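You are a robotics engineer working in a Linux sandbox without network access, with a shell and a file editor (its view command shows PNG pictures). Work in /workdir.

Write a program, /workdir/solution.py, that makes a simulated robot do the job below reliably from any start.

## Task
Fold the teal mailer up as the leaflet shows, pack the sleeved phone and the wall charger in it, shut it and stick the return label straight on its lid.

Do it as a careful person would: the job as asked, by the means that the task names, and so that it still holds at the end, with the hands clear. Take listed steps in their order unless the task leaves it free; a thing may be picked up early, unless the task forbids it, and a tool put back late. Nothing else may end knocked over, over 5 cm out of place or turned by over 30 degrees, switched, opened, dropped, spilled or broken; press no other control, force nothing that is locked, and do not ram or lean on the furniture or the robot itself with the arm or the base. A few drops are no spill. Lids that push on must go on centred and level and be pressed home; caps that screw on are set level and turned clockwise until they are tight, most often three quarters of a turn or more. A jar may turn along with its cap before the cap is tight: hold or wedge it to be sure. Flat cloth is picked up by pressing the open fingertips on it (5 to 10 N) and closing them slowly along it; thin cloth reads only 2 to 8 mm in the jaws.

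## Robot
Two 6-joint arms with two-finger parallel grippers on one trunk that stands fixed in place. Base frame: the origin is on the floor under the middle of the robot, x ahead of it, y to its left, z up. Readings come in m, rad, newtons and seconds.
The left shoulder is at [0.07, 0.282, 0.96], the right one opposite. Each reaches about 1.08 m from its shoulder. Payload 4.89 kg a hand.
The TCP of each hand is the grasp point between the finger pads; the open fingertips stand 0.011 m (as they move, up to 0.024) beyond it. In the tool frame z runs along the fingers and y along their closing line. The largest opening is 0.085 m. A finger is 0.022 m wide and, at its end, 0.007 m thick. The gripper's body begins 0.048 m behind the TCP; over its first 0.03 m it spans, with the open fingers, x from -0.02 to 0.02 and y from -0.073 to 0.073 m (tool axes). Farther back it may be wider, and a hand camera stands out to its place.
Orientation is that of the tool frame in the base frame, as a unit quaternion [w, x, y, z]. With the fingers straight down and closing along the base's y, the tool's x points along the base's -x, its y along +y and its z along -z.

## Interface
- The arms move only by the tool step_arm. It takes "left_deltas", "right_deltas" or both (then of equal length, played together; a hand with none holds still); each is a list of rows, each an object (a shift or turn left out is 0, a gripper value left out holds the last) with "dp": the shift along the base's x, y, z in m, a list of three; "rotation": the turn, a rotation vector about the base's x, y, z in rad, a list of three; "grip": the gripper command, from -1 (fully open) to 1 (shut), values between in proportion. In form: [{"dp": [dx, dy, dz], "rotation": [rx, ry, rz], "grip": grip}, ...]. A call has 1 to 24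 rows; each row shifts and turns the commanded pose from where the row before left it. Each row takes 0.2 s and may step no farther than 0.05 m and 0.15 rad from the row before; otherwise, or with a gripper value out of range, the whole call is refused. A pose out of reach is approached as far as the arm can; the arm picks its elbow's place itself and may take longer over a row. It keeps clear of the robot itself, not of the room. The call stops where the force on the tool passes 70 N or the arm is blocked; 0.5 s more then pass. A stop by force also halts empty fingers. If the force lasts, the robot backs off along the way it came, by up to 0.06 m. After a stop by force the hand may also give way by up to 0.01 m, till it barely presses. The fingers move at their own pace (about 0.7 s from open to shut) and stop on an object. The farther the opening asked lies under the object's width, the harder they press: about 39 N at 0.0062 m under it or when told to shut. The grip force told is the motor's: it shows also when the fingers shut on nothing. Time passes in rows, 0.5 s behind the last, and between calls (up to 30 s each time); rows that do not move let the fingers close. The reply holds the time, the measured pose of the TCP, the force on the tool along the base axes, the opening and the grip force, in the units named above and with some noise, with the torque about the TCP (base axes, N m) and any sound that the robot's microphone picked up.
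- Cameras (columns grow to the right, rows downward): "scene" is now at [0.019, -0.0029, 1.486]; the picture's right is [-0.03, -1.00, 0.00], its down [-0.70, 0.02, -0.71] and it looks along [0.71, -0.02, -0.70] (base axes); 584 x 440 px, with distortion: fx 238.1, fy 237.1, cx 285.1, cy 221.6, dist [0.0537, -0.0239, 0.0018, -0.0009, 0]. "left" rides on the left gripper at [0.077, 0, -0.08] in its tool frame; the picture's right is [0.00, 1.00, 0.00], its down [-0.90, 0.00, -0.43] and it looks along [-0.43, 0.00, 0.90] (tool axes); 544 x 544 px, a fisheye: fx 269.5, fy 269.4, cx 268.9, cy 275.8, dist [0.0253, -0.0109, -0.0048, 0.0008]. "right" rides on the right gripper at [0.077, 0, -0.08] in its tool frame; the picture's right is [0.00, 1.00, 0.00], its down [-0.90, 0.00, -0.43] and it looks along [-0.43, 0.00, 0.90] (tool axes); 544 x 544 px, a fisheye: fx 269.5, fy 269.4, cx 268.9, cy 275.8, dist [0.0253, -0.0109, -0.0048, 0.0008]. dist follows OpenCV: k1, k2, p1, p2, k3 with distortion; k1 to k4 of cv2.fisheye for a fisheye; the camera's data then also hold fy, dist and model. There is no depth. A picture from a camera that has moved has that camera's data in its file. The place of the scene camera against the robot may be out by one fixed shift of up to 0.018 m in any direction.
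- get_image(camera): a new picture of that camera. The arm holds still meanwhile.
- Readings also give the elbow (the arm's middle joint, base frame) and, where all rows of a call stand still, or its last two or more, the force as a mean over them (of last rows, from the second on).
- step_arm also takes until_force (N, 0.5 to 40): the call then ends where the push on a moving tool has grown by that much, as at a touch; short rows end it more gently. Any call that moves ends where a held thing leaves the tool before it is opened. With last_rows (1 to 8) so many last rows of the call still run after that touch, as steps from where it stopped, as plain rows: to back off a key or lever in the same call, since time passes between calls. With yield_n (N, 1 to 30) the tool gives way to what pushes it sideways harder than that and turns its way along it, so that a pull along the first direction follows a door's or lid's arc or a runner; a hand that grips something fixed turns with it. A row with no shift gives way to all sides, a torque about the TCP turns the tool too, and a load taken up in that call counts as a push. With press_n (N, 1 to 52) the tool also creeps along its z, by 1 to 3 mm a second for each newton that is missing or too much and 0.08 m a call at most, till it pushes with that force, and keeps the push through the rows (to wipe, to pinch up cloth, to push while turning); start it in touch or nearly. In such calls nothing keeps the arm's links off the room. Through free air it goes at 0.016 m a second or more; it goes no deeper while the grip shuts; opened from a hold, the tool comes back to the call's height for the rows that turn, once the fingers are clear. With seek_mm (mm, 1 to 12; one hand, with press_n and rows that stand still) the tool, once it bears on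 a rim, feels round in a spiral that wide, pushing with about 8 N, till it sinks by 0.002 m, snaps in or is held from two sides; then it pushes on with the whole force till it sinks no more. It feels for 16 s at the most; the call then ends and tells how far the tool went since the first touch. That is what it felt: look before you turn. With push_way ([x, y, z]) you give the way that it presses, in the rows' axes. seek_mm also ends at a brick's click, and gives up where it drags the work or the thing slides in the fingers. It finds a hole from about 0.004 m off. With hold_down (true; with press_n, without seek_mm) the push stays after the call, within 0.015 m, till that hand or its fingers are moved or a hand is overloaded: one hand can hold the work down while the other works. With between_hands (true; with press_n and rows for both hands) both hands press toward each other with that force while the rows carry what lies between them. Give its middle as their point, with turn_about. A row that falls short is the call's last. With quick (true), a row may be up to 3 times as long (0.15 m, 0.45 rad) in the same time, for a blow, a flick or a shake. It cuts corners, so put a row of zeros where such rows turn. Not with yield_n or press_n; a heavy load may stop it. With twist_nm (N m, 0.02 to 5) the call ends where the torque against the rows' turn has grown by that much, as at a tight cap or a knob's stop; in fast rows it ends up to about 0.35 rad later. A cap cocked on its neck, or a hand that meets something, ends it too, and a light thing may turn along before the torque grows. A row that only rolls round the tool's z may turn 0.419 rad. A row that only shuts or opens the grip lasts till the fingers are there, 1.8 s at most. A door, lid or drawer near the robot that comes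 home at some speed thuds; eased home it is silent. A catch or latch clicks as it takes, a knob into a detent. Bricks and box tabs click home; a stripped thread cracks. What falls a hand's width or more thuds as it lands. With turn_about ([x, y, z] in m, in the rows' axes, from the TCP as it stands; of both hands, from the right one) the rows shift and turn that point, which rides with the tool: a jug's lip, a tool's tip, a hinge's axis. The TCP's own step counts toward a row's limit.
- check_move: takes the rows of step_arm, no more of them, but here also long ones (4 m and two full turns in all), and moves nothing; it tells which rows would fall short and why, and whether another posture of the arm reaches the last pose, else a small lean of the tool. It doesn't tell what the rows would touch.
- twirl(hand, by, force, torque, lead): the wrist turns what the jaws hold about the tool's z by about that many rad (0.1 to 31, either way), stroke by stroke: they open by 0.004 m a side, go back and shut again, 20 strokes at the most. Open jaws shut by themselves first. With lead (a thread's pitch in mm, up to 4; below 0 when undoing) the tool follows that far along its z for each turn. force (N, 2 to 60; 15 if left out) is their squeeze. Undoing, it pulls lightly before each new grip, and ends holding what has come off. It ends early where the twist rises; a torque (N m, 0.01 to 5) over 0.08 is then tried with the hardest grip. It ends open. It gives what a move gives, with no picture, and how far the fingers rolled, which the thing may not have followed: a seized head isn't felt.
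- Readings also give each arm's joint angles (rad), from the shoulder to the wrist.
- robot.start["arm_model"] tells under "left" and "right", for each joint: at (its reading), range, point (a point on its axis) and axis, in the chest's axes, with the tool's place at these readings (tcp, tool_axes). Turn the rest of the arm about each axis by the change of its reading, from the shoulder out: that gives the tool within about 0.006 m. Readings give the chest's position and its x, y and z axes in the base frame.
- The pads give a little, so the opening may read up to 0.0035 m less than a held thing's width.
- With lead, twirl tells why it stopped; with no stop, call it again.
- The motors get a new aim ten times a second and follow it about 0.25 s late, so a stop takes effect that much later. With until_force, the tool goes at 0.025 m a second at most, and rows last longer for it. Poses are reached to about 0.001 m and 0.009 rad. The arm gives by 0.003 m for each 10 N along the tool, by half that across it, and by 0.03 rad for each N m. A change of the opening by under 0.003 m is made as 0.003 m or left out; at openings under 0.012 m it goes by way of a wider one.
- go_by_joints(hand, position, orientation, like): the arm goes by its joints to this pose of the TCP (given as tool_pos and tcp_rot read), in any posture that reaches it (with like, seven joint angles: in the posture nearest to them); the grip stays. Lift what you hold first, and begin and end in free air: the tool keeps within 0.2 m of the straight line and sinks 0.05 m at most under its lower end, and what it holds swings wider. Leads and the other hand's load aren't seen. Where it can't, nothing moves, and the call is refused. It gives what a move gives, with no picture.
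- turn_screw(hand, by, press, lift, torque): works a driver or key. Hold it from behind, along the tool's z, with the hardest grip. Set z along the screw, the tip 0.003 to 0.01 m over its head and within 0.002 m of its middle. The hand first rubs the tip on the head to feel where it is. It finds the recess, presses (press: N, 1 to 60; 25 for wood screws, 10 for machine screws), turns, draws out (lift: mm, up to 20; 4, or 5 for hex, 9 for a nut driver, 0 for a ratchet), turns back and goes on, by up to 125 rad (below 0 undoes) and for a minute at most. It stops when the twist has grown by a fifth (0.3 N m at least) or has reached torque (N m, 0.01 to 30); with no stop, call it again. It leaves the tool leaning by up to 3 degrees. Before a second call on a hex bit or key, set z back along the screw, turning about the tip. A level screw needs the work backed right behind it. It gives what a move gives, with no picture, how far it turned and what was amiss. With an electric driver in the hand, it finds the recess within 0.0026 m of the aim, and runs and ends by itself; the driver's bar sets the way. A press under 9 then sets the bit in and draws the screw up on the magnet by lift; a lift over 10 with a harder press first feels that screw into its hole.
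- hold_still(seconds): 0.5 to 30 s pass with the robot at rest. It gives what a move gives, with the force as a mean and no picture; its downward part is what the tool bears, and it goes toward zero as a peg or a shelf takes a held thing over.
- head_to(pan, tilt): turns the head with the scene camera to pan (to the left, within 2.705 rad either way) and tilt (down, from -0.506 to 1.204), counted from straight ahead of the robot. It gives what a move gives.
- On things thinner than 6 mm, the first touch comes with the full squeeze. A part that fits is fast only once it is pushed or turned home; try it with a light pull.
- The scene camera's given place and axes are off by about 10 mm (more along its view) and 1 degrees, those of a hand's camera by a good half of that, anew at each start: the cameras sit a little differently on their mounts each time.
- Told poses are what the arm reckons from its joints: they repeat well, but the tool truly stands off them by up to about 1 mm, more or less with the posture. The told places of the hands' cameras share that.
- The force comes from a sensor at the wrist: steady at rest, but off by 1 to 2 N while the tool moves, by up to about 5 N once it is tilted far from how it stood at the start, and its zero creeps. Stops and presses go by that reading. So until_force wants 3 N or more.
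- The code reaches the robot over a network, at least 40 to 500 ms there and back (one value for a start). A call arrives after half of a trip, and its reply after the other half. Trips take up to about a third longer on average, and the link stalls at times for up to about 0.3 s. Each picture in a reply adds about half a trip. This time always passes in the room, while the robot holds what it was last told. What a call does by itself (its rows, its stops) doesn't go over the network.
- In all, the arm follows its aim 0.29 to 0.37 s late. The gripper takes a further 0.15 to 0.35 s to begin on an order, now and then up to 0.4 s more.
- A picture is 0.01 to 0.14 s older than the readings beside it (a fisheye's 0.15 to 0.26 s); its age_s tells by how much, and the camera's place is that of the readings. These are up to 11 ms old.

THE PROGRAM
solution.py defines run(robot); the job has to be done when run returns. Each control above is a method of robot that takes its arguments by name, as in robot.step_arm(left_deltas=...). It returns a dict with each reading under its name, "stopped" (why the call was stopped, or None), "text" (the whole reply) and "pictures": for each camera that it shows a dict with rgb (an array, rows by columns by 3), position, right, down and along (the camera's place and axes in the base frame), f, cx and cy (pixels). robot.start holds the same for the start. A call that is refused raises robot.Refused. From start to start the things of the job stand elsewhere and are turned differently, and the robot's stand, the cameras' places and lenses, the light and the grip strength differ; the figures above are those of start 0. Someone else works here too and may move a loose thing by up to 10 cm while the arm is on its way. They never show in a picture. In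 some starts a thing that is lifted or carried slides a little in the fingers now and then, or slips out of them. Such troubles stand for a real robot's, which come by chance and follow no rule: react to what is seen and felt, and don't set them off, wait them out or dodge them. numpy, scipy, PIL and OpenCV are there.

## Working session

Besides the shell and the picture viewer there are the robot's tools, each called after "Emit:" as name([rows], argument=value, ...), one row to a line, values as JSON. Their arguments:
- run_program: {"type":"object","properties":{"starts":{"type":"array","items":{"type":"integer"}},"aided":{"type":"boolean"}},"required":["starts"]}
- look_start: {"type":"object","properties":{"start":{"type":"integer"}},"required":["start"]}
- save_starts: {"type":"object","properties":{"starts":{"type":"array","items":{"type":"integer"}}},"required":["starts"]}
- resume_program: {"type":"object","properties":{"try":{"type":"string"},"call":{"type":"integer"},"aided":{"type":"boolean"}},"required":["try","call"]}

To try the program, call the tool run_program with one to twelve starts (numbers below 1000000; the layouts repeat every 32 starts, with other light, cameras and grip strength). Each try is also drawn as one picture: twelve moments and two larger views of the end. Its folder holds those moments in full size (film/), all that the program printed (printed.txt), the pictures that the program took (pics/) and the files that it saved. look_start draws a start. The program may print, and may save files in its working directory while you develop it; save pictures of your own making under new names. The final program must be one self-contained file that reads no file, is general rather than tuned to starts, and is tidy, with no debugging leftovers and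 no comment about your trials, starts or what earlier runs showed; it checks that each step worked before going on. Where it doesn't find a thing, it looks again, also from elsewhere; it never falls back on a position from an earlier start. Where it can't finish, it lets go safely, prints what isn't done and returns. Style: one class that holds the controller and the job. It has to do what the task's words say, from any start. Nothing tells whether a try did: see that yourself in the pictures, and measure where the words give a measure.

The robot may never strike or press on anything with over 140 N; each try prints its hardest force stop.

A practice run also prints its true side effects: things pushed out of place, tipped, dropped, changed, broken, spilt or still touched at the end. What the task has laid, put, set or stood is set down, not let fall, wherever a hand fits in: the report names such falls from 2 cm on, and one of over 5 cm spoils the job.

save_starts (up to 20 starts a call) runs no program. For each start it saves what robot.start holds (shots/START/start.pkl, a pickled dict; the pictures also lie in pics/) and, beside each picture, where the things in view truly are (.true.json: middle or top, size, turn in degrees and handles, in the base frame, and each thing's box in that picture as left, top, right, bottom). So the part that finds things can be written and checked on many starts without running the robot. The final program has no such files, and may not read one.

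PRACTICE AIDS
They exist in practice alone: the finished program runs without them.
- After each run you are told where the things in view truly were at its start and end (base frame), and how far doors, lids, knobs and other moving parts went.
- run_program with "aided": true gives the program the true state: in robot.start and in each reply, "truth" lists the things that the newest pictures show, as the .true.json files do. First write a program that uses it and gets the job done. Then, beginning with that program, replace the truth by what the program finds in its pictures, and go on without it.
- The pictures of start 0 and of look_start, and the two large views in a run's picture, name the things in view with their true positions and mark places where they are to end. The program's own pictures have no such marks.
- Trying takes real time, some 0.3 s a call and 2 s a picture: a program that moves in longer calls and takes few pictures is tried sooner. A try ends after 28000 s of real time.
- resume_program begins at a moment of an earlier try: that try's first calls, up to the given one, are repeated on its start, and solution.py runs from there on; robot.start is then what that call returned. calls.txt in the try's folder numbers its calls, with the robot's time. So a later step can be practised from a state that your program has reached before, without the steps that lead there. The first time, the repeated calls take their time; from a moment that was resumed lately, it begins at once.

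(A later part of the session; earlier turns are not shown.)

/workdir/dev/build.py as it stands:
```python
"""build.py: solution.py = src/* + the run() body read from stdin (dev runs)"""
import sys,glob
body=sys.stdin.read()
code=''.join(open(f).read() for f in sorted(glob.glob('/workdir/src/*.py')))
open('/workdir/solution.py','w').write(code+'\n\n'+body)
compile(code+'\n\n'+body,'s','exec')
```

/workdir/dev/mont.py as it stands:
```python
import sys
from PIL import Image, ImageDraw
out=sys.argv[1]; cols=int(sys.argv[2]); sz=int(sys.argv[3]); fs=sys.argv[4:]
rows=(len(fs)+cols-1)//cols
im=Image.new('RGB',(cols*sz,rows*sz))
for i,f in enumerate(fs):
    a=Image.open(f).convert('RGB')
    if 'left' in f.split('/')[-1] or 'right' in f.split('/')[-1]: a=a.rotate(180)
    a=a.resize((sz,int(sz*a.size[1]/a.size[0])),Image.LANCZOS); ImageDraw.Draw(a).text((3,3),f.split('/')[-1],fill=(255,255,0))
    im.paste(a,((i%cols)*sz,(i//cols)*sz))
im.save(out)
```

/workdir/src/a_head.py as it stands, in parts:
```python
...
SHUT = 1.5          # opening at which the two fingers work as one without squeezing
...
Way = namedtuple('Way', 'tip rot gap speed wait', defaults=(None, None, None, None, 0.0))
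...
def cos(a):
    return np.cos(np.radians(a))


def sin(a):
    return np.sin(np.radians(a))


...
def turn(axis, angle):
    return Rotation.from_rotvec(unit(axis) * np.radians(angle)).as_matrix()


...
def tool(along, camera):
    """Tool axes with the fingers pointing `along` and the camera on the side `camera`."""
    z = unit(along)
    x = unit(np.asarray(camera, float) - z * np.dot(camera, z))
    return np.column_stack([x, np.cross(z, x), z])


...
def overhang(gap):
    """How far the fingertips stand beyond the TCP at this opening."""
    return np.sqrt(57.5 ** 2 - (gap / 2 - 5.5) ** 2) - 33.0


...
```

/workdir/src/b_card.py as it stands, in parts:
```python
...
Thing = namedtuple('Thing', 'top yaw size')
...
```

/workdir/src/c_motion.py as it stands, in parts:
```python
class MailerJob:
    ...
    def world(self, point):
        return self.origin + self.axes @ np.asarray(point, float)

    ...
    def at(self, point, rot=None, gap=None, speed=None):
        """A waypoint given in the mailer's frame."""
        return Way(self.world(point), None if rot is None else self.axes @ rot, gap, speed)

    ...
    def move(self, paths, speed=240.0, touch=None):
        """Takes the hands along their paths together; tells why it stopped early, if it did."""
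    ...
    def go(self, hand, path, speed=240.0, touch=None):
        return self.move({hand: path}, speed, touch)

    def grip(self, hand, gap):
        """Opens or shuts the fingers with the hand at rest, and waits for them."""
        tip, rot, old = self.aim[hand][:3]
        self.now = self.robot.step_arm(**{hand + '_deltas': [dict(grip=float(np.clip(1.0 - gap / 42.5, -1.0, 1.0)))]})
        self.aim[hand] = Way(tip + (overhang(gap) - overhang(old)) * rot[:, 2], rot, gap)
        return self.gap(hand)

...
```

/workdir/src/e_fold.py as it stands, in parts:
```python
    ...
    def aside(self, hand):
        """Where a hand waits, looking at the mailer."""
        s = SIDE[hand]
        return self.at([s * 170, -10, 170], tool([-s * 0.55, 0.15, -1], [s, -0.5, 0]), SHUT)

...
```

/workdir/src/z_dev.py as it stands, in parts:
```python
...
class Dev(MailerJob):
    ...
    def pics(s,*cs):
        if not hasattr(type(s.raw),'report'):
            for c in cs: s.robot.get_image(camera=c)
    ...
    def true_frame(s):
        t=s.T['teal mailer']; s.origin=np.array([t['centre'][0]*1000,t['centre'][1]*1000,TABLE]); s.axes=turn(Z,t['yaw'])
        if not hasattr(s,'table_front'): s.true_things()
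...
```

View /workdir/v/a.png

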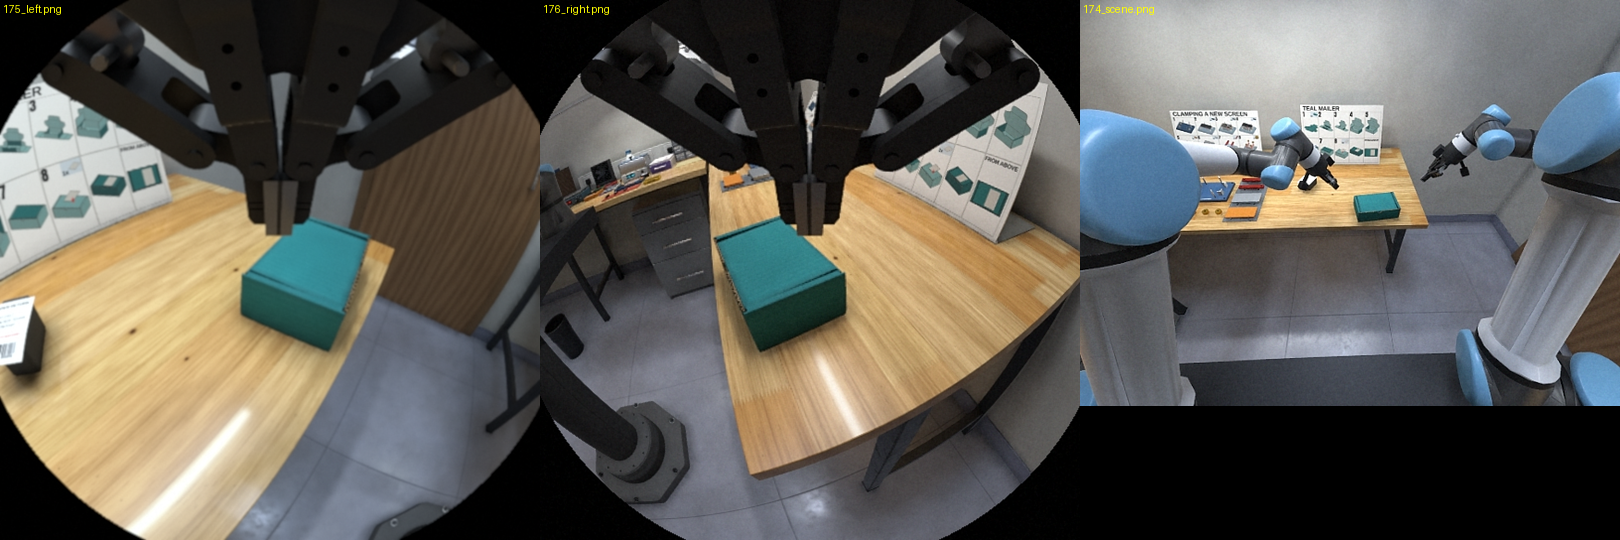

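```bash
cd /workdir; cat > src/g_label.py <<'E'

    # ------------------------------------------------------------------ the label

    def take_label(self):
        """The left hand pinches the end of the label that overhangs its block, and peels it off."""
        label = self.things['label']
        ahead = turn(Z, label.yaw)[:, 1]

        def pinch(y, z, pitch, **rest):
            rot = tool(cos(pitch) * ahead - sin(pitch) * Z, np.cross(Z, ahead))
            return Way(label.top + y * ahead + z * Z, rot, **rest)

        self.go('left', [pinch(-100, 90, 30, gap=26), pinch(-65, 3, 18), pinch(-32, -1, 18, speed=60)])
        self.say('at label')
        self.grip('left', 0)
        self.say('pinched')
        self.go('left', [pinch(-29, 8, 24), pinch(-25, 22, 30)], 25)
        self.say('half peeled')
        self.go('left', [pinch(-21, 37, 30), pinch(-21, 70, 30)], 30)
        self.say('peeled')

    def stick_label(self):
        lid = 60.0

        def pinch(y, z, pitch, **rest):
            return self.at([20, y, lid + z], tool([0, cos(pitch), -sin(pitch)], -X), **rest)

        self.go('left', [pinch(-22, 90, 30)], 150)
        self.say('over the lid')
        self.go('left', [pinch(-22, 45, 30)], 60)
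        self.say('lower')
        self.go('left', [pinch(-26, 25, 30)], 30)
        self.say('touching')
        self.go('left', [pinch(-30, 10, 28)], 30)
        self.say('laid')
E
python3 dev/build.py <<'E'
def viewing(target,along,camera,distance):
    rot=tool(along,camera); cam=target-distance*rot[:,2]
    return Way(cam-rot@[77,0,-80]+overhang(SHUT)*rot[:,2],rot,SHUT)
def run(robot):
    j=Dev(robot); j.pics('scene','left'); j.true_frame(); j.table_front=630
    T=j.T['return label']; print(T)
    j.things={'label':Thing(np.array([*(np.array(T['centre'][:2])*1000),792.5]),T['yaw'],np.array([60,85,52.5]))}
    say=j.say
    def s2(t):
        j.pics('right','left'); say(t)
        print({k:v for k,v in j.T['return label'].items() if k not in('name','box')})
    j.say=s2
    j.go('right',[j.at([100,0,200]),viewing(j.things['label'].top,[0.25,1,-0.45],[-1,0,0],260)])
    j.say('view')
    j.take_label()
    j.go('right',[j.at([100,0,220]),viewing(j.world([20,0,70]),j.axes@[-1,0,-0.4],j.axes@[0,1,0],230)])
    j.say('view')
    j.stick_label()
    print([n for n in j.T if 'teal' not in n])
E
```

```text
(no output)
```

Emit:
resume_program(try="038_start0", call=143, aided=true)

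```text
start 0: the program ran to its end; ended at 355 s after 33 calls; force stops 0; side effects: none; picture: runs/039_start0/film.png
truly, at the start (base frame, m): teal mailer middle [0.759, -0.109, 0.741], turned -109.0 degrees; sleeved phone middle [0.713, 0.157, 0.748], turned 75.0 degrees; teal mailer inside top [0.763, -0.111, 0.743], turned -109.0 degrees; wall charger middle [0.907, 0.265, 0.751], turned -97.0 degrees; return label middle [0.878, 0.15, 0.793], turned -120.0 degrees; teal mailer right front ear middle [0.648, -0.186, 0.741], turned to -0.0 degrees (shut 90.0, open 0.0); teal mailer right inner wall middle [0.701, -0.281, 0.741], turned to 0.0 degrees (shut 90.0, open 0.0); teal mailer right wall top middle [0.711, -0.251, 0.741], turned to 0.0 degrees (shut 90.0, open 0.0); teal mailer right outer wall middle [0.721, -0.221, 0.741], turned to -0.0 degrees (shut 90.0, open 0.0); orange silicone pad middle [0.707, 0.423, 0.753], turned -90.0 degrees; teal mailer right back ear middle [0.8, -0.237, 0.741], turned to 0.0 degrees (shut 90.0, open 0.0); teal mailer front wall middle [0.682, -0.083, 0.741], turned to 0.0 degrees (shut 90.0, open 0.0); pressure plate middle [0.795, 0.423, 0.755], turned -90.0 degrees; grey press parts mat middle [0.811, 0.423, 0.745], turned -90.0 degrees; brass thumb nut middle [0.717, 0.524, 0.748], turned -90.0 degrees; teal mailer back wall middle [0.836, -0.135, 0.741], turned to -0.0 degrees (shut 90.0, open 0.0)
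truly, at the end (base frame, m): teal mailer middle [0.708, -0.163, 0.741], turned -83.0 degrees; return label middle [0.878, 0.15, 0.793], turned -120.0 degrees; teal mailer front wall middle [0.655, -0.169, 0.77], turned to 89.3 degrees (shut 90.0, open 0.0); teal mailer tuck flap middle [0.658, -0.169, 0.769], turned to 88.0 degrees (shut 90.0, open 0.0); teal mailer lid middle [0.708, -0.163, 0.797], turned to 91.5 degrees (shut 90.0, open 0.0); teal mailer right wall top middle [0.717, -0.248, 0.799], turned to 93.0 degrees (shut 90.0, open 0.0); teal mailer right lid wing middle [0.718, -0.24, 0.776], turned to 88.9 degrees (shut 90.0, open 0.0); teal mailer right outer wall middle [0.718, -0.251, 0.771], turned to 89.5 degrees (shut 90.0, open 0.0); teal mailer back wall middle [0.759, -0.157, 0.771], turned to 91.1 degrees (shut 90.0, open 0.0); teal mailer left lid wing middle [0.7, -0.087, 0.776], turned to 90.5 degrees (shut 90.0, open 0.0); teal mailer left wall top middle [0.698, -0.079, 0.799], turned to 93.6 degrees (shut 90.0, open 0.0); teal mailer left front ear middle [0.668, -0.082, 0.769], turned to 89.4 degrees (shut 90.0, open 0.0); teal mailer left inner wall middle [0.698, -0.082, 0.771], turned to 85.7 degrees (shut 90.0, open 0.0); teal mailer left outer wall middle [0.698, -0.075, 0.771], turned to 89.5 degrees (shut 90.0, open 0.0); steel label block middle [0.893, 0.141, 0.766], turned -120.0 degrees
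truly, parts that move: teal mailer right front ear turns from 90 (shut) to 0 (open) degrees: -0 at the start, -0 to 89.5 on the way, 89.5 at the end; teal mailer right inner wall turns from 90 (shut) to 0 (open) degrees: 0 at the start, 0 to 86.3 on the way, 86.3 at the end; teal mailer right wall top turns from 90 (shut) to 0 (open) degrees: 0 at the start, 0 to 93.3 on the way, 93 at the end; teal mailer right outer wall turns from 90 (shut) to 0 (open) degrees: -0 at the start, -0 to 89.5 on the way, 89.5 at the end; teal mailer right back ear turns from 90 (shut) to 0 (open) degrees: 0 at the start, 0 to 0 on the way, 0 at the end; teal mailer front wall turns from 90 (shut) to 0 (open) degrees: 0 at the start, 0 to 89.4 on the way, 89.3 at the end; teal mailer back wall turns from 90 (shut) to 0 (open) degrees: -0 at the start, -0 to 91.3 on the way, 91.1 at the end; teal mailer left back ear turns from 90 (shut) to 0 (open) degrees: 88 at the start, 88 to 90.2 on the way, 89.5 at the end
': [0.792, 0.793]}
324.8 #5 view: lT=94 rT=93 lO=90 lW=90 rO=90 lFE=89 lI=86 rW=89 rFE=90 rI=86 lBE=90 Lid=92 F=89 Tuck=88 box(0 0 y0 t0) l(-171 -8 165)F(2 -0 0)w0 r(-133 227 122)F(0 1 0)w0
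{'centre': [0.878, 0.15, 0.793], 'size': [0.06, 0.085, 0.0], 'yaw': -120.0, 'tilt': 0, 'foot_top_z': [0.792, 0.793]}
   >> the left forearm leant on something, up to 30 N | stopped in row 16 (left hand): the arm was blocked (forearm on something outside); the commanded pose is now the measured one
329.6 #8 at label: B=91 box(0 0 y0 t0) l(-323 157 62)F(2 -1 1)w26 r(-133 227 122)F(-0 1 0)w0
{'centre': [0.878, 0.15, 0.793], 'size': [0.06, 0.085, 0.0], 'yaw': -120.0, 'tilt': 0, 'foot_top_z': [0.792, 0.793]}
332.2 #11 pinched:  box(0 0 y0 t0) l(-322 157 62)F(1 -1 1)w0 r(-133 227 122)F(0 1 0)w0
{'centre': [0.878, 0.15, 0.793], 'size': [0.06, 0.085, 0.0], 'yaw': -120.0, 'tilt': 0, 'foot_top_z': [0.792, 0.793]}
335.2 #14 half peeled:  box(0 0 y0 t0) l(-304 187 75)F(1 -1 0)w0 r(-133 227 122)F(-0 0 0)w0
{'centre': [0.878, 0.15, 0.793], 'size': [0.06, 0.085, 0.0], 'yaw': -120.0, 'tilt': 0, 'foot_top_z': [0.792, 0.793]}
338.0 #17 peeled:  box(0 0 y0 t0) l(-302 190 123)F(1 -1 -0)w0 r(-133 227 122)F(0 0 0)w0
{'centre': [0.878, 0.15, 0.793], 'size': [0.06, 0.085, 0.0], 'yaw': -120.0, 'tilt': 0, 'foot_top_z': [0.792, 0.793]}
345.7 #21 view:  box(0 0 y0 t0) l(-302 190 123)F(2 -1 1)w0 r(136 -77 117)F(1 1 0)w0
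{'centre': [0.878, 0.15, 0.793], 'size': [0.06, 0.085, 0.0], 'yaw': -120.0, 'tilt': 0, 'foot_top_z': [0.792, 0.793]}
349.5 #24 over the lid:  box(0 0 y0 t0) l(21 -23 151)F(0 -1 0)w0 r(137 -77 116)F(1 0 0)w0
{'centre': [0.878, 0.15, 0.793], 'size': [0.06, 0.085, 0.0], 'yaw': -120.0, 'tilt': 0, 'foot_top_z': [0.792, 0.793]}
351.2 #27 lower:  box(0 0 y0 t0) l(21 -23 105)F(0 -1 0)w0 r(136 -77 117)F(0 0 0)w0
{'centre': [0.878, 0.15, 0.793], 'size': [0.06, 0.085, 0.0], 'yaw': -120.0, 'tilt': 0, 'foot_top_z': [0.792, 0.793]}
353.0 #30 touching:  box(0 0 y0 t0) l(21 -26 85)F(1 -0 -0)w0 r(136 -77 117)F(0 0 1)w0
{'centre': [0.878, 0.15, 0.793], 'size': [0.06, 0.085, 0.0], 'yaw': -120.0, 'tilt': 0, 'foot_top_z': [0.792, 0.793]}
354.5 #33 laid:  box(0 0 y0 t0) l(21 -31 71)F(0 -1 0)w0 r(137 -77 116)F(0 0 0)w0
{'centre': [0.878, 0.15, 0.793], 'size': [0.06, 0.085, 0.0], 'yaw': -120.0, 'tilt': 0, 'foot_top_z': [0.792, 0.793]}
['sleeved phone', 'return label', 'steel label block', 'orange silicone pad', 'mailer leaflet', 'pressure plate', 'grey press parts mat', 'red clamp bar', 'brass thumb nut']
```

```bash
cd /workdir; ls runs/039_start0/pics/*.png | tail -24; python3 dev/mont.py v/a.png 3 540 $(ls runs/039_start0/pics/*.png | tail -22 | head -6)
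```

```text
runs/039_start0/pics/182_right.png
runs/039_start0/pics/183_scene.png
runs/039_start0/pics/184_left.png
runs/039_start0/pics/186_right.png
runs/039_start0/pics/187_left.png
runs/039_start0/pics/189_right.png
runs/039_start0/pics/190_left.png
runs/039_start0/pics/192_right.png
runs/039_start0/pics/193_left.png
runs/039_start0/pics/195_right.png
runs/039_start0/pics/196_left.png
runs/039_start0/pics/198_right.png
runs/039_start0/pics/200_left.png
runs/039_start0/pics/203_right.png
runs/039_start0/pics/204_left.png
runs/039_start0/pics/206_right.png
runs/039_start0/pics/207_left.png
runs/039_start0/pics/209_right.png
runs/039_start0/pics/210_left.png
runs/039_start0/pics/212_right.png
runs/039_start0/pics/213_left.png
runs/039_start0/pics/215_right.png
runs/039_start0/pics/216_left.png
```

View /workdir/v/a.png

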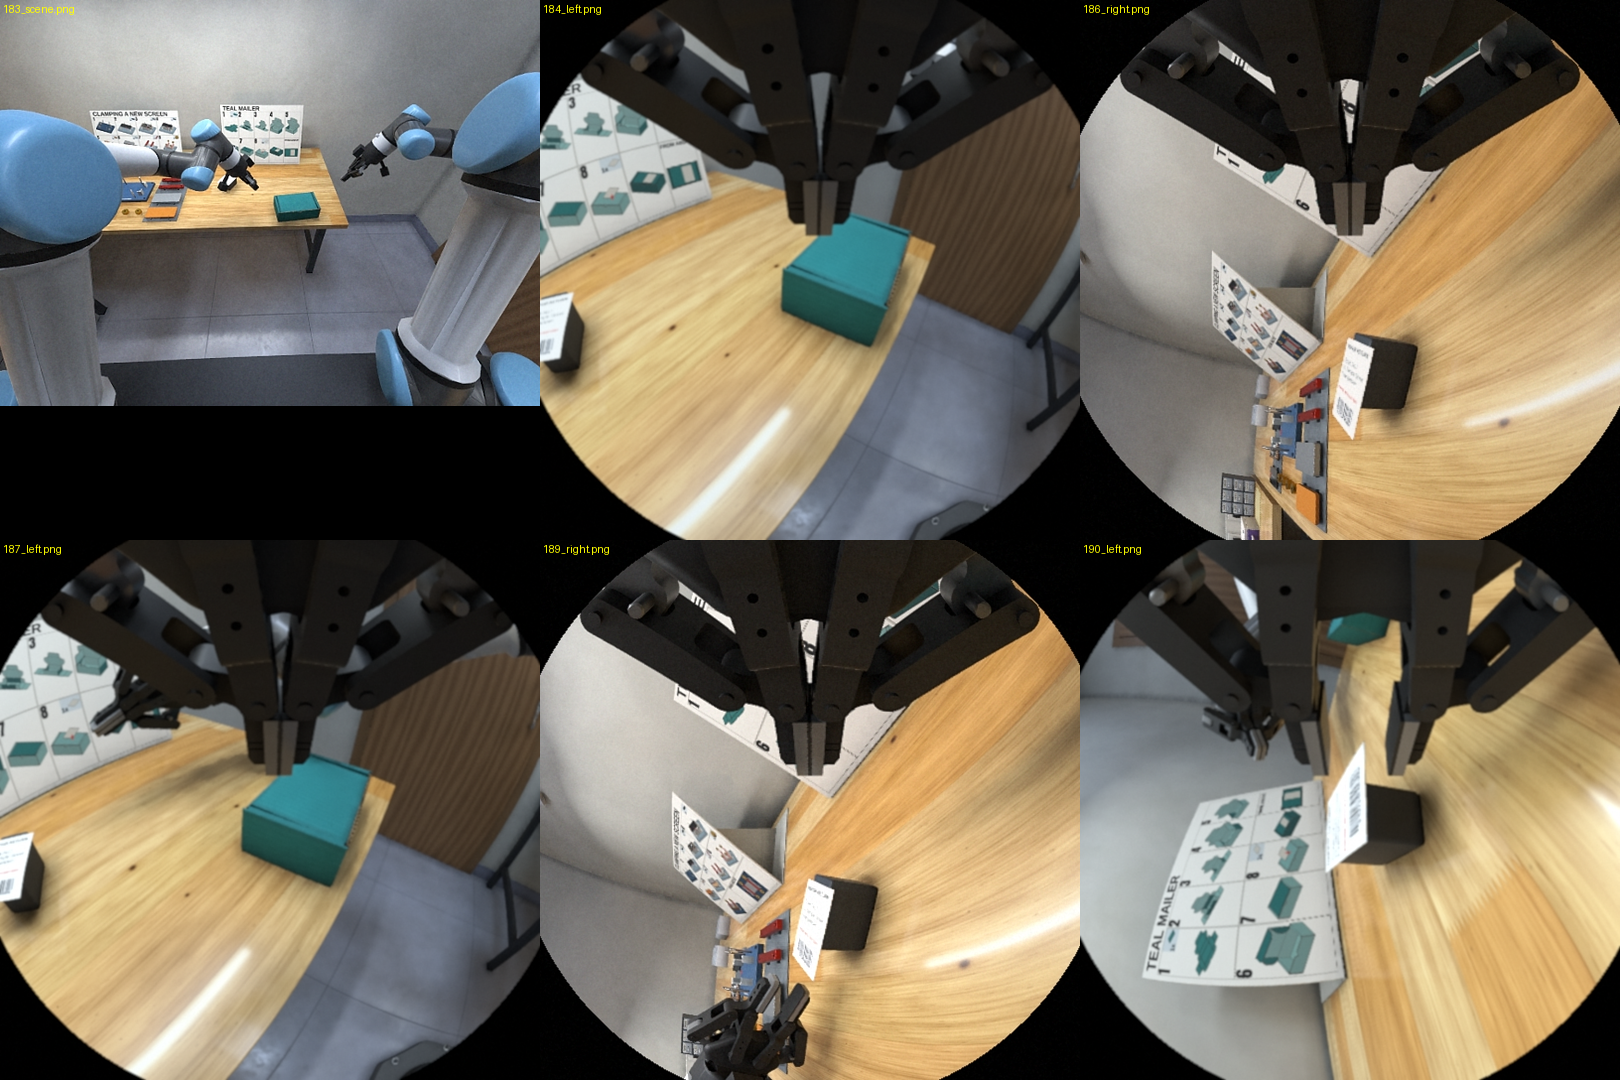

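```bash
cd /workdir
python3 - <<'E'
s=open('src/g_label.py').read()
s=s.replace("[pinch(-100, 90, 30, gap=26), pinch(-65, 3, 18), pinch(-32, -1, 18, speed=60)]","[pinch(-100, 90, 36, gap=30), pinch(-62, 6, 31), pinch(-31, 0, 31, speed=60)]")
s=s.replace("[pinch(-29, 8, 24), pinch(-25, 22, 30)]","[pinch(-29, 8, 31), pinch(-25, 22, 31)]")
open('src/g_label.py','w').write(s)
b=open('solution.py').read(); open('v/body.py','w').write(b[b.index('def viewing'):])
E
python3 dev/build.py < v/body.py
```

```text
(no output)
```

Emit:
resume_program(try="038_start0", call=143, aided=true)

```text
start 0: the program crashed; ended at 321 s after 2 calls; force stops 0; side effects: none; picture: runs/040_start0/film.png
truly, at the start (base frame, m): teal mailer middle [0.759, -0.109, 0.741], turned -109.0 degrees; sleeved phone middle [0.713, 0.157, 0.748], turned 75.0 degrees; teal mailer inside top [0.763, -0.111, 0.743], turned -109.0 degrees; wall charger middle [0.907, 0.265, 0.751], turned -97.0 degrees; return label middle [0.878, 0.15, 0.793], turned -120.0 degrees; teal mailer right front ear middle [0.648, -0.186, 0.741], turned to -0.0 degrees (shut 90.0, open 0.0); teal mailer right inner wall middle [0.701, -0.281, 0.741], turned to 0.0 degrees (shut 90.0, open 0.0); teal mailer right wall top middle [0.711, -0.251, 0.741], turned to 0.0 degrees (shut 90.0, open 0.0); teal mailer right outer wall middle [0.721, -0.221, 0.741], turned to -0.0 degrees (shut 90.0, open 0.0); orange silicone pad middle [0.707, 0.423, 0.753], turned -90.0 degrees; teal mailer right back ear middle [0.8, -0.237, 0.741], turned to 0.0 degrees (shut 90.0, open 0.0); teal mailer front wall middle [0.682, -0.083, 0.741], turned to 0.0 degrees (shut 90.0, open 0.0); pressure plate middle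 [0.795, 0.423, 0.755], turned -90.0 degrees; grey press parts mat middle [0.811, 0.423, 0.745], turned -90.0 degrees; brass thumb nut middle [0.717, 0.524, 0.748], turned -90.0 degrees; teal mailer back wall middle [0.836, -0.135, 0.741], turned to -0.0 degrees (shut 90.0, open 0.0)
truly, at the end (base frame, m): return label middle [0.878, 0.15, 0.793], turned -120.0 degrees; teal mailer left wall top middle [0.698, -0.079, 0.799], turned to 93.6 degrees (shut 90.0, open 0.0); teal mailer right wall top middle [0.717, -0.248, 0.799], turned to 93.0 degrees (shut 90.0, open 0.0); teal mailer left outer wall middle [0.698, -0.075, 0.771], turned to 89.5 degrees (shut 90.0, open 0.0); teal mailer left lid wing middle [0.7, -0.087, 0.776], turned to 90.5 degrees (shut 90.0, open 0.0); teal mailer right outer wall middle [0.718, -0.251, 0.771], turned to 89.5 degrees (shut 90.0, open 0.0); teal mailer left inner wall middle [0.698, -0.082, 0.771], turned to 85.7 degrees (shut 90.0, open 0.0); teal mailer right lid wing middle [0.718, -0.24, 0.776], turned to 88.9 degrees (shut 90.0, open 0.0); teal mailer right inner wall middle [0.717, -0.244, 0.771], turned to 86.3 degrees (shut 90.0, open 0.0); teal mailer lid middle [0.708, -0.163, 0.797], turned to 91.5 degrees (shut 90.0, open 0.0); teal mailer front wall middle [0.655, -0.169, 0.77], turned to 89.3 degrees (shut 90.0, open 0.0); teal mailer tuck flap middle [0.658, -0.169, 0.769], turned to 88.0 degrees (shut 90.0, open 0.0); steel label block middle [0.893, 0.141, 0.766], turned -120.0 degrees; orange silicone pad middle [0.707, 0.423, 0.753], turned -90.0 degrees
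truly, parts that move: teal mailer right front ear turns from 90 (shut) to 0 (open) degrees: -0 at the start, -0 to -0 on the way, -0 at the end; teal mailer right inner wall turns from 90 (shut) to 0 (open) degrees: 0 at the start, 0 to 86.3 on the way, 86.3 at the end; teal mailer right wall top turns from 90 (shut) to 0 (open) degrees: 0 at the start, 0 to 93 on the way, 93 at the end; teal mailer right outer wall turns from 90 (shut) to 0 (open) degrees: -0 at the start, -0 to 89.5 on the way, 89.5 at the end; teal mailer right back ear turns from 90 (shut) to 0 (open) degrees: 0 at the start, 0 to 0 on the way, 0 at the end; teal mailer front wall turns from 90 (shut) to 0 (open) degrees: 0 at the start, 0 to 89.3 on the way, 89.3 at the end; teal mailer back wall turns from 90 (shut) to 0 (open) degrees: -0 at the start, -0 to -0 on the way, -0 at the end; teal mailer left wall top turns from 90 (shut) to 0 (open) degrees: 93.6 at the start, 93.6 to 93.6 on the way, 93.6 at the end
Traceback (most recent call last):
  File "solution.py", line 870, in run
    j=Dev(robot); j.pics('scene','left'); j.true_frame(); j.table_front=630
                                          ~~~~~~~~~~~~^^
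  File "solution.py", line 845, in true_frame
    t=s.T['teal mailer']; s.origin=np.array([t['centre'][0]*1000,t['centre'][1]*1000,TABLE]); s.axes=turn(Z,t['yaw'])
      ~~~^^^^^^^^^^^^^^^
KeyError: 'teal mailer'
```

```bash
cd /workdir; python3 - <<'E'
s=open('src/z_dev.py').read()
s=s.replace("t=s.T['teal mailer']; s.origin","t=s.T.get('teal mailer') or dict(centre=[.708,-.163],yaw=-83); s.origin")
open('src/z_dev.py','w').write(s)
E
sed -i "s/j.pics('scene','left'); j.true_frame()/j.pics('scene','left','right'); j.true_frame()/" v/body.py; python3 dev/build.py < v/body.py
```

```text
(no output)
```

Emit:
resume_program(try="038_start0", call=143, aided=true)

```text
start 0: the program ran to its end; ended at 355 s after 34 calls; force stops 0; side effects: rp label is still touched; picture: runs/041_start0/film.png
truly, at the start (base frame, m): teal mailer middle [0.759, -0.109, 0.741], turned -109.0 degrees; sleeved phone middle [0.713, 0.157, 0.748], turned 75.0 degrees; teal mailer inside top [0.763, -0.111, 0.743], turned -109.0 degrees; wall charger middle [0.907, 0.265, 0.751], turned -97.0 degrees; return label middle [0.878, 0.15, 0.793], turned -120.0 degrees; teal mailer right front ear middle [0.648, -0.186, 0.741], turned to -0.0 degrees (shut 90.0, open 0.0); teal mailer right inner wall middle [0.701, -0.281, 0.741], turned to 0.0 degrees (shut 90.0, open 0.0); teal mailer right wall top middle [0.711, -0.251, 0.741], turned to 0.0 degrees (shut 90.0, open 0.0); teal mailer right outer wall middle [0.721, -0.221, 0.741], turned to -0.0 degrees (shut 90.0, open 0.0); orange silicone pad middle [0.707, 0.423, 0.753], turned -90.0 degrees; teal mailer right back ear middle [0.8, -0.237, 0.741], turned to 0.0 degrees (shut 90.0, open 0.0);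 teal mailer front wall middle [0.682, -0.083, 0.741], turned to 0.0 degrees (shut 90.0, open 0.0); pressure plate middle [0.795, 0.423, 0.755], turned -90.0 degrees; grey press parts mat middle [0.811, 0.423, 0.745], turned -90.0 degrees; brass thumb nut middle [0.717, 0.524, 0.748], turned -90.0 degrees; teal mailer back wall middle [0.836, -0.135, 0.741], turned to -0.0 degrees (shut 90.0, open 0.0)
truly, at the end (base frame, m): teal mailer middle [0.707, -0.163, 0.741], turned -83.0 degrees; return label middle [0.711, -0.184, 0.809], turned -82.0 degrees; teal mailer front wall middle [0.654, -0.169, 0.77], turned to 89.3 degrees (shut 90.0, open 0.0); teal mailer tuck flap middle [0.657, -0.169, 0.769], turned to 88.0 degrees (shut 90.0, open 0.0); teal mailer lid middle [0.707, -0.163, 0.797], turned to 91.5 degrees (shut 90.0, open 0.0); teal mailer right wall top middle [0.717, -0.248, 0.799], turned to 93.0 degrees (shut 90.0, open 0.0); teal mailer right lid wing middle [0.717, -0.24, 0.776], turned to 88.9 degrees (shut 90.0, open 0.0); teal mailer right outer wall middle [0.717, -0.251, 0.771], turned to 89.5 degrees (shut 90.0, open 0.0); teal mailer back wall middle [0.758, -0.157, 0.771], turned to 91.1 degrees (shut 90.0, open 0.0); teal mailer left lid wing middle [0.699, -0.087, 0.776], turned to 90.5 degrees (shut 90.0, open 0.0); teal mailer left wall top middle [0.697, -0.079, 0.799], turned to 93.6 degrees (shut 90.0, open 0.0); teal mailer left front ear middle [0.667, -0.082, 0.769], turned to 89.4 degrees (shut 90.0, open 0.0); teal mailer left inner wall middle [0.697, -0.082, 0.771], turned to 85.7 degrees (shut 90.0, open 0.0); teal mailer left outer wall middle [0.697, -0.075, 0.771], turned to 89.5 degrees (shut 90.0, open 0.0); steel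 label block middle [0.893, 0.141, 0.766], turned -120.0 degrees
truly, parts that move: teal mailer right front ear turns from 90 (shut) to 0 (open) degrees: -0 at the start, -0 to -0 on the way, -0 at the end; teal mailer right inner wall turns from 90 (shut) to 0 (open) degrees: 0 at the start, 0 to 86.3 on the way, 86.3 at the end; teal mailer right wall top turns from 90 (shut) to 0 (open) degrees: 0 at the start, 0 to 93 on the way, 93 at the end; teal mailer right outer wall turns from 90 (shut) to 0 (open) degrees: -0 at the start, -0 to 89.5 on the way, 89.5 at the end; teal mailer right back ear turns from 90 (shut) to 0 (open) degrees: 0 at the start, 0 to 0 on the way, 0 at the end; teal mailer front wall turns from 90 (shut) to 0 (open) degrees: 0 at the start, 0 to 89.3 on the way, 89.3 at the end; teal mailer back wall turns from 90 (shut) to 0 (open) degrees: -0 at the start, -0 to 91.1 on the way, 91.1 at the end; teal mailer left wall top turns from 90 (shut) to 0 (open) degrees: 93.6 at the start, 93.6 to 93.6 on the way, 93.6 at the end
ntre': [0.878, 0.15, 0.793], 'size': [0.06, 0.085, 0.0], 'yaw': -120.0, 'tilt': 0, 'foot_top_z': [0.792, 0.793]}
325.6 #6 view: lT=94 rT=93 lO=90 lW=90 rO=90 lI=86 rW=89 rI=86 Lid=92 F=89 Tuck=88  l(-172 -8 165)F(1 -0 0)w0 r(-132 228 122)F(0 1 0)w0
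{'centre': [0.878, 0.15, 0.793], 'size': [0.06, 0.085, 0.0], 'yaw': -120.0, 'tilt': 0, 'foot_top_z': [0.792, 0.793]}
329.8 #9 at label: B=91  l(-309 182 53)F(1 -2 1)w30 r(-132 228 121)F(-1 0 0)w0
{'centre': [0.878, 0.15, 0.793], 'size': [0.06, 0.085, 0.0], 'yaw': -120.0, 'tilt': 0, 'foot_top_z': [0.792, 0.793]}
331.7 #12 pinched:   label(-289 208 59 y-37 t0) l(-307 184 60)F(4 3 13)w1 r(-132 228 122)F(-1 1 1)w0
{'centre': [0.879, 0.149, 0.799], 'size': [0.06, 0.085, 0.0], 'yaw': -120.0, 'tilt': 0, 'foot_top_z': [0.792, 0.806]}
334.6 #15 half peeled:   label(-287 209 67 y-37 t19) l(-304 186 75)F(2 -1 0)w0 r(-132 228 121)F(-1 1 1)w0
{'centre': [0.881, 0.147, 0.807], 'size': [0.06, 0.085, 0.0], 'yaw': -120.0, 'tilt': 19, 'foot_top_z': [0.792, 0.821]}
337.4 #18 peeled:   label(-287 209 105 y-37 t36) l(-302 190 123)F(2 -1 0)w0 r(-132 228 121)F(-1 1 0)w0
{'centre': [0.881, 0.147, 0.845], 'size': [0.06, 0.085, 0.0], 'yaw': -120.0, 'tilt': 36, 'foot_top_z': [0.82, 0.869]}
346.0 #22 view:  box(0 0 y0 t0) l(-302 190 123)F(2 -1 1)w0 r(136 -78 117)F(0 0 0)w0
{'centre': [0.88, 0.147, 0.845], 'size': [0.06, 0.085, 0.0], 'yaw': -120.0, 'tilt': 36, 'foot_top_z': [0.82, 0.869]}
349.6 #25 over the lid: lFE=89 box(0 0 y0 t0) label(21 2 133 y0 t36) l(21 -22 151)F(0 -1 -0)w0 r(136 -78 117)F(-0 1 0)w0
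{'centre': [0.713, -0.184, 0.873], 'size': [0.06, 0.085, 0.0], 'yaw': -83.0, 'tilt': 36, 'foot_top_z': [0.849, 0.897]}
351.4 #28 lower:  box(0 0 y0 t0) label(21 2 87 y0 t36) l(21 -22 105)F(1 -1 0)w0 r(135 -78 117)F(-0 1 0)w0
{'centre': [0.713, -0.184, 0.827], 'size': [0.06, 0.085, 0.0], 'yaw': -83.0, 'tilt': 36, 'foot_top_z': [0.802, 0.851]}
353.3 #31 touching:  box(0 0 y0 t0) label(22 3 76 y0 t20) l(21 -26 85)F(0 -1 0)w0 r(135 -78 117)F(-0 1 0)w0
{'centre': [0.714, -0.184, 0.816], 'size': [0.06, 0.085, 0.0], 'yaw': -83.0, 'tilt': 20, 'foot_top_z': [0.801, 0.831]}
354.8 #34 laid:  box(-0 -1 y0 t0) label(21 0 69 y1 t3) l(20 -30 71)F(0 -0 0)w0 r(136 -78 117)F(-0 1 0)w0
{'centre': [0.711, -0.184, 0.809], 'size': [0.06, 0.085, 0.0], 'yaw': -82.0, 'tilt': 3, 'foot_top_z': [0.801, 0.816]}
['return label', 'steel label block', 'orange silicone pad', 'mailer leaflet', 'pressure plate', 'red clamp bar', 'grey press parts mat', 'brass thumb nut']
```

```bash
cd /workdir; python3 dev/mont.py v/a.png 4 450 $(ls runs/041_start0/pics/*.png | tail -18 | sed -n '1,8p;15,18p')
```

```text
(no output)
```

View /workdir/v/a.png

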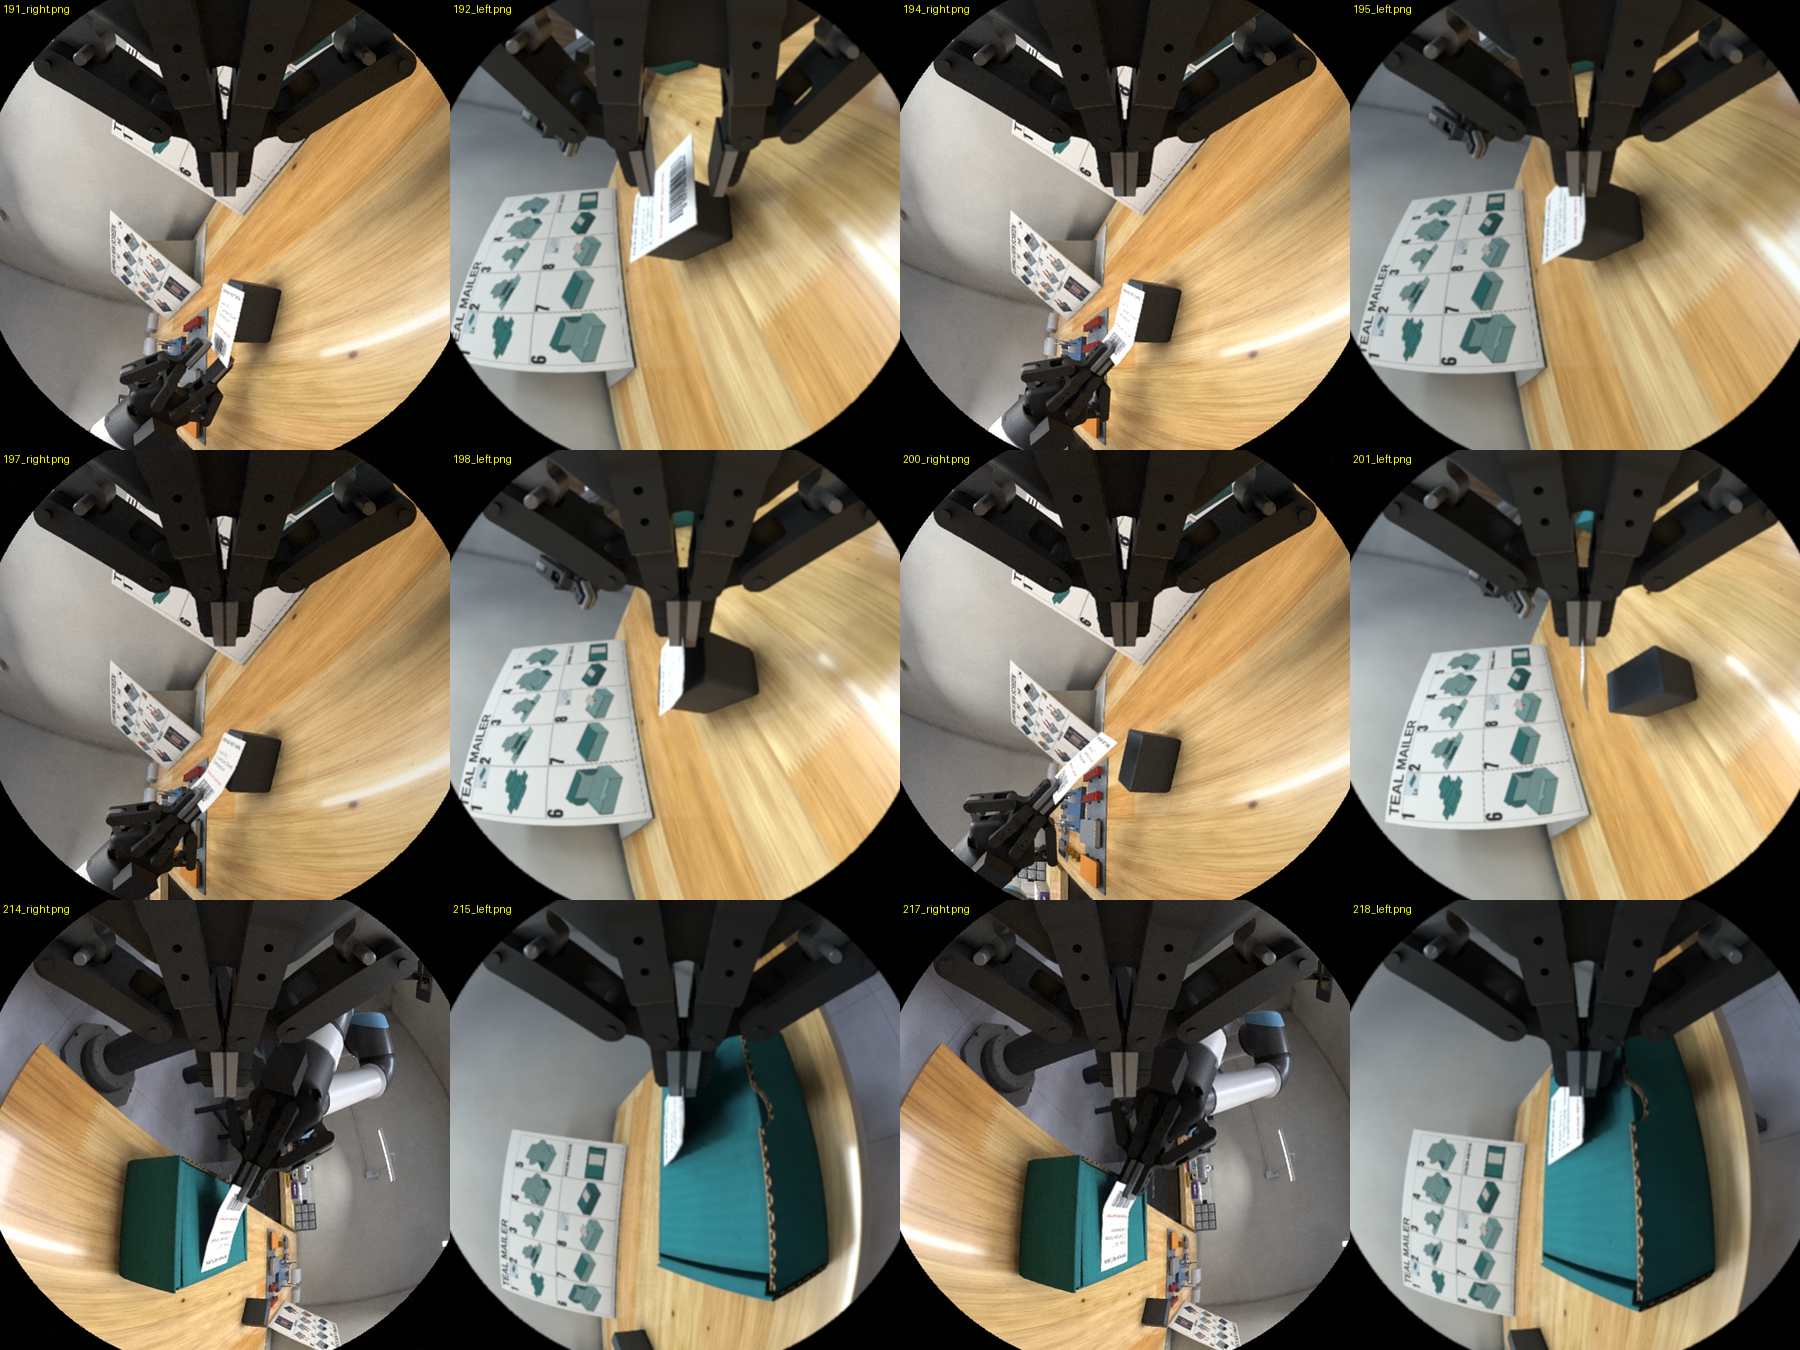

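```bash
cd /workdir; cat > src/g_label.py <<'E'

    # ------------------------------------------------------------------ the label

    def take_label(self):
        """The left hand pinches the end of the label that overhangs its block, and peels it off."""
        label = self.things['label']
        ahead = turn(Z, label.yaw)[:, 1]

        def pinch(y, z, pitch=31, **rest):
            rot = tool(cos(pitch) * ahead - sin(pitch) * Z, np.cross(Z, ahead))
            return Way(label.top + y * ahead + z * Z, rot, **rest)

        self.go('left', [pinch(-100, 90, 36, gap=32), pinch(-62, 6), pinch(-30, 2, speed=60)])
        self.say('at label')
        self.go('left', [pinch(-30, 6, gap=16, speed=20)])
        self.grip('left', 0)
        self.say('pinched')
        self.go('left', [pinch(-25, 22), pinch(-21, 37), pinch(-21, 70)], 30)
        self.say('peeled')

    def stick_label(self):
        lid = 60.0

        def pinch(y, z, pitch=30, **rest):
            return self.at([20, y, lid + z], tool([0, cos(pitch), -sin(pitch)], -X), **rest)

        def dab(y, z, **rest):
            return self.at([20, y, lid + z], tool(-Z, -Y), **rest)

        self.go('left', [pinch(-22, 90)], 150)
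        self.say('over the lid')
        self.go('left', [pinch(-22, 45, speed=80), pinch(-27, 25), pinch(-30, 9, 28)], 30)
        self.say('laid')
        self.go('right', [self.at([60, 40, 150], tool([-0.2, -0.2, -1], X)), self.at([20, 28, lid + 12])])
        self.go('right', [self.at([20, 28, lid - 8])], 25, touch=6)
        self.say('pinned')
        self.go('left', [pinch(-27, 15, 28, gap=14)._replace(wait=0.8)], 15)
        self.say('opened')
        self.go('left', [pinch(-42, 14, 28)], 25)
        self.say('half out')
        self.go('left', [pinch(-58, 13, 28), pinch(-90, 40, speed=100)], 25)
        self.say('out')
        self.go('right', [self.at([20, 28, lid + 25])], 60)
        self.say('up')
        self.move({'left': [self.aside('left')], 'right': [dab(32, 20, gap=30)]})
        for y in (32, 11, -11, -32):
            self.go('right', [dab(y, 20 + 0 * y), dab(y, 4)], 80)
            self.go('right', [dab(y, -12)], 25, touch=10)
            self.say('dab')
            self.go('right', [dab(y, 20)], 80)
        self.say('done')
E
python3 dev/build.py <<'E'
def viewing(target,along,camera,distance):
    rot=tool(along,camera); cam=target-distance*rot[:,2]
    return Way(cam-rot@[77,0,-80]+overhang(SHUT)*rot[:,2],rot,SHUT)
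def run(robot):
    j=Dev(robot); j.pics('scene','left','right'); j.true_frame(); j.table_front=630
    T=j.T['return label']
    j.things={'label':Thing(np.array([*(np.array(T['centre'][:2])*1000),792.5]),T['yaw'],np.array([60,85,52.5]))}
    say=j.say
    def s2(t):
        j.pics('right','left'); say(t)
        print('      ',{k:v for k,v in j.T['return label'].items() if k not in('name','box','size')})
    j.say=s2
    j.take_label()
    j.stick_label()
    j.go('right',[viewing(j.world([20,0,60]),j.axes@[-1,0,-0.15],j.axes@[0,1,0],200)])
    j.say('view')
    j.go('right',[viewing(j.world([20,0,60]),-Z,j.axes@[0,-1,0],220)])
    j.say('view')
E
```

```text
(no output)
```

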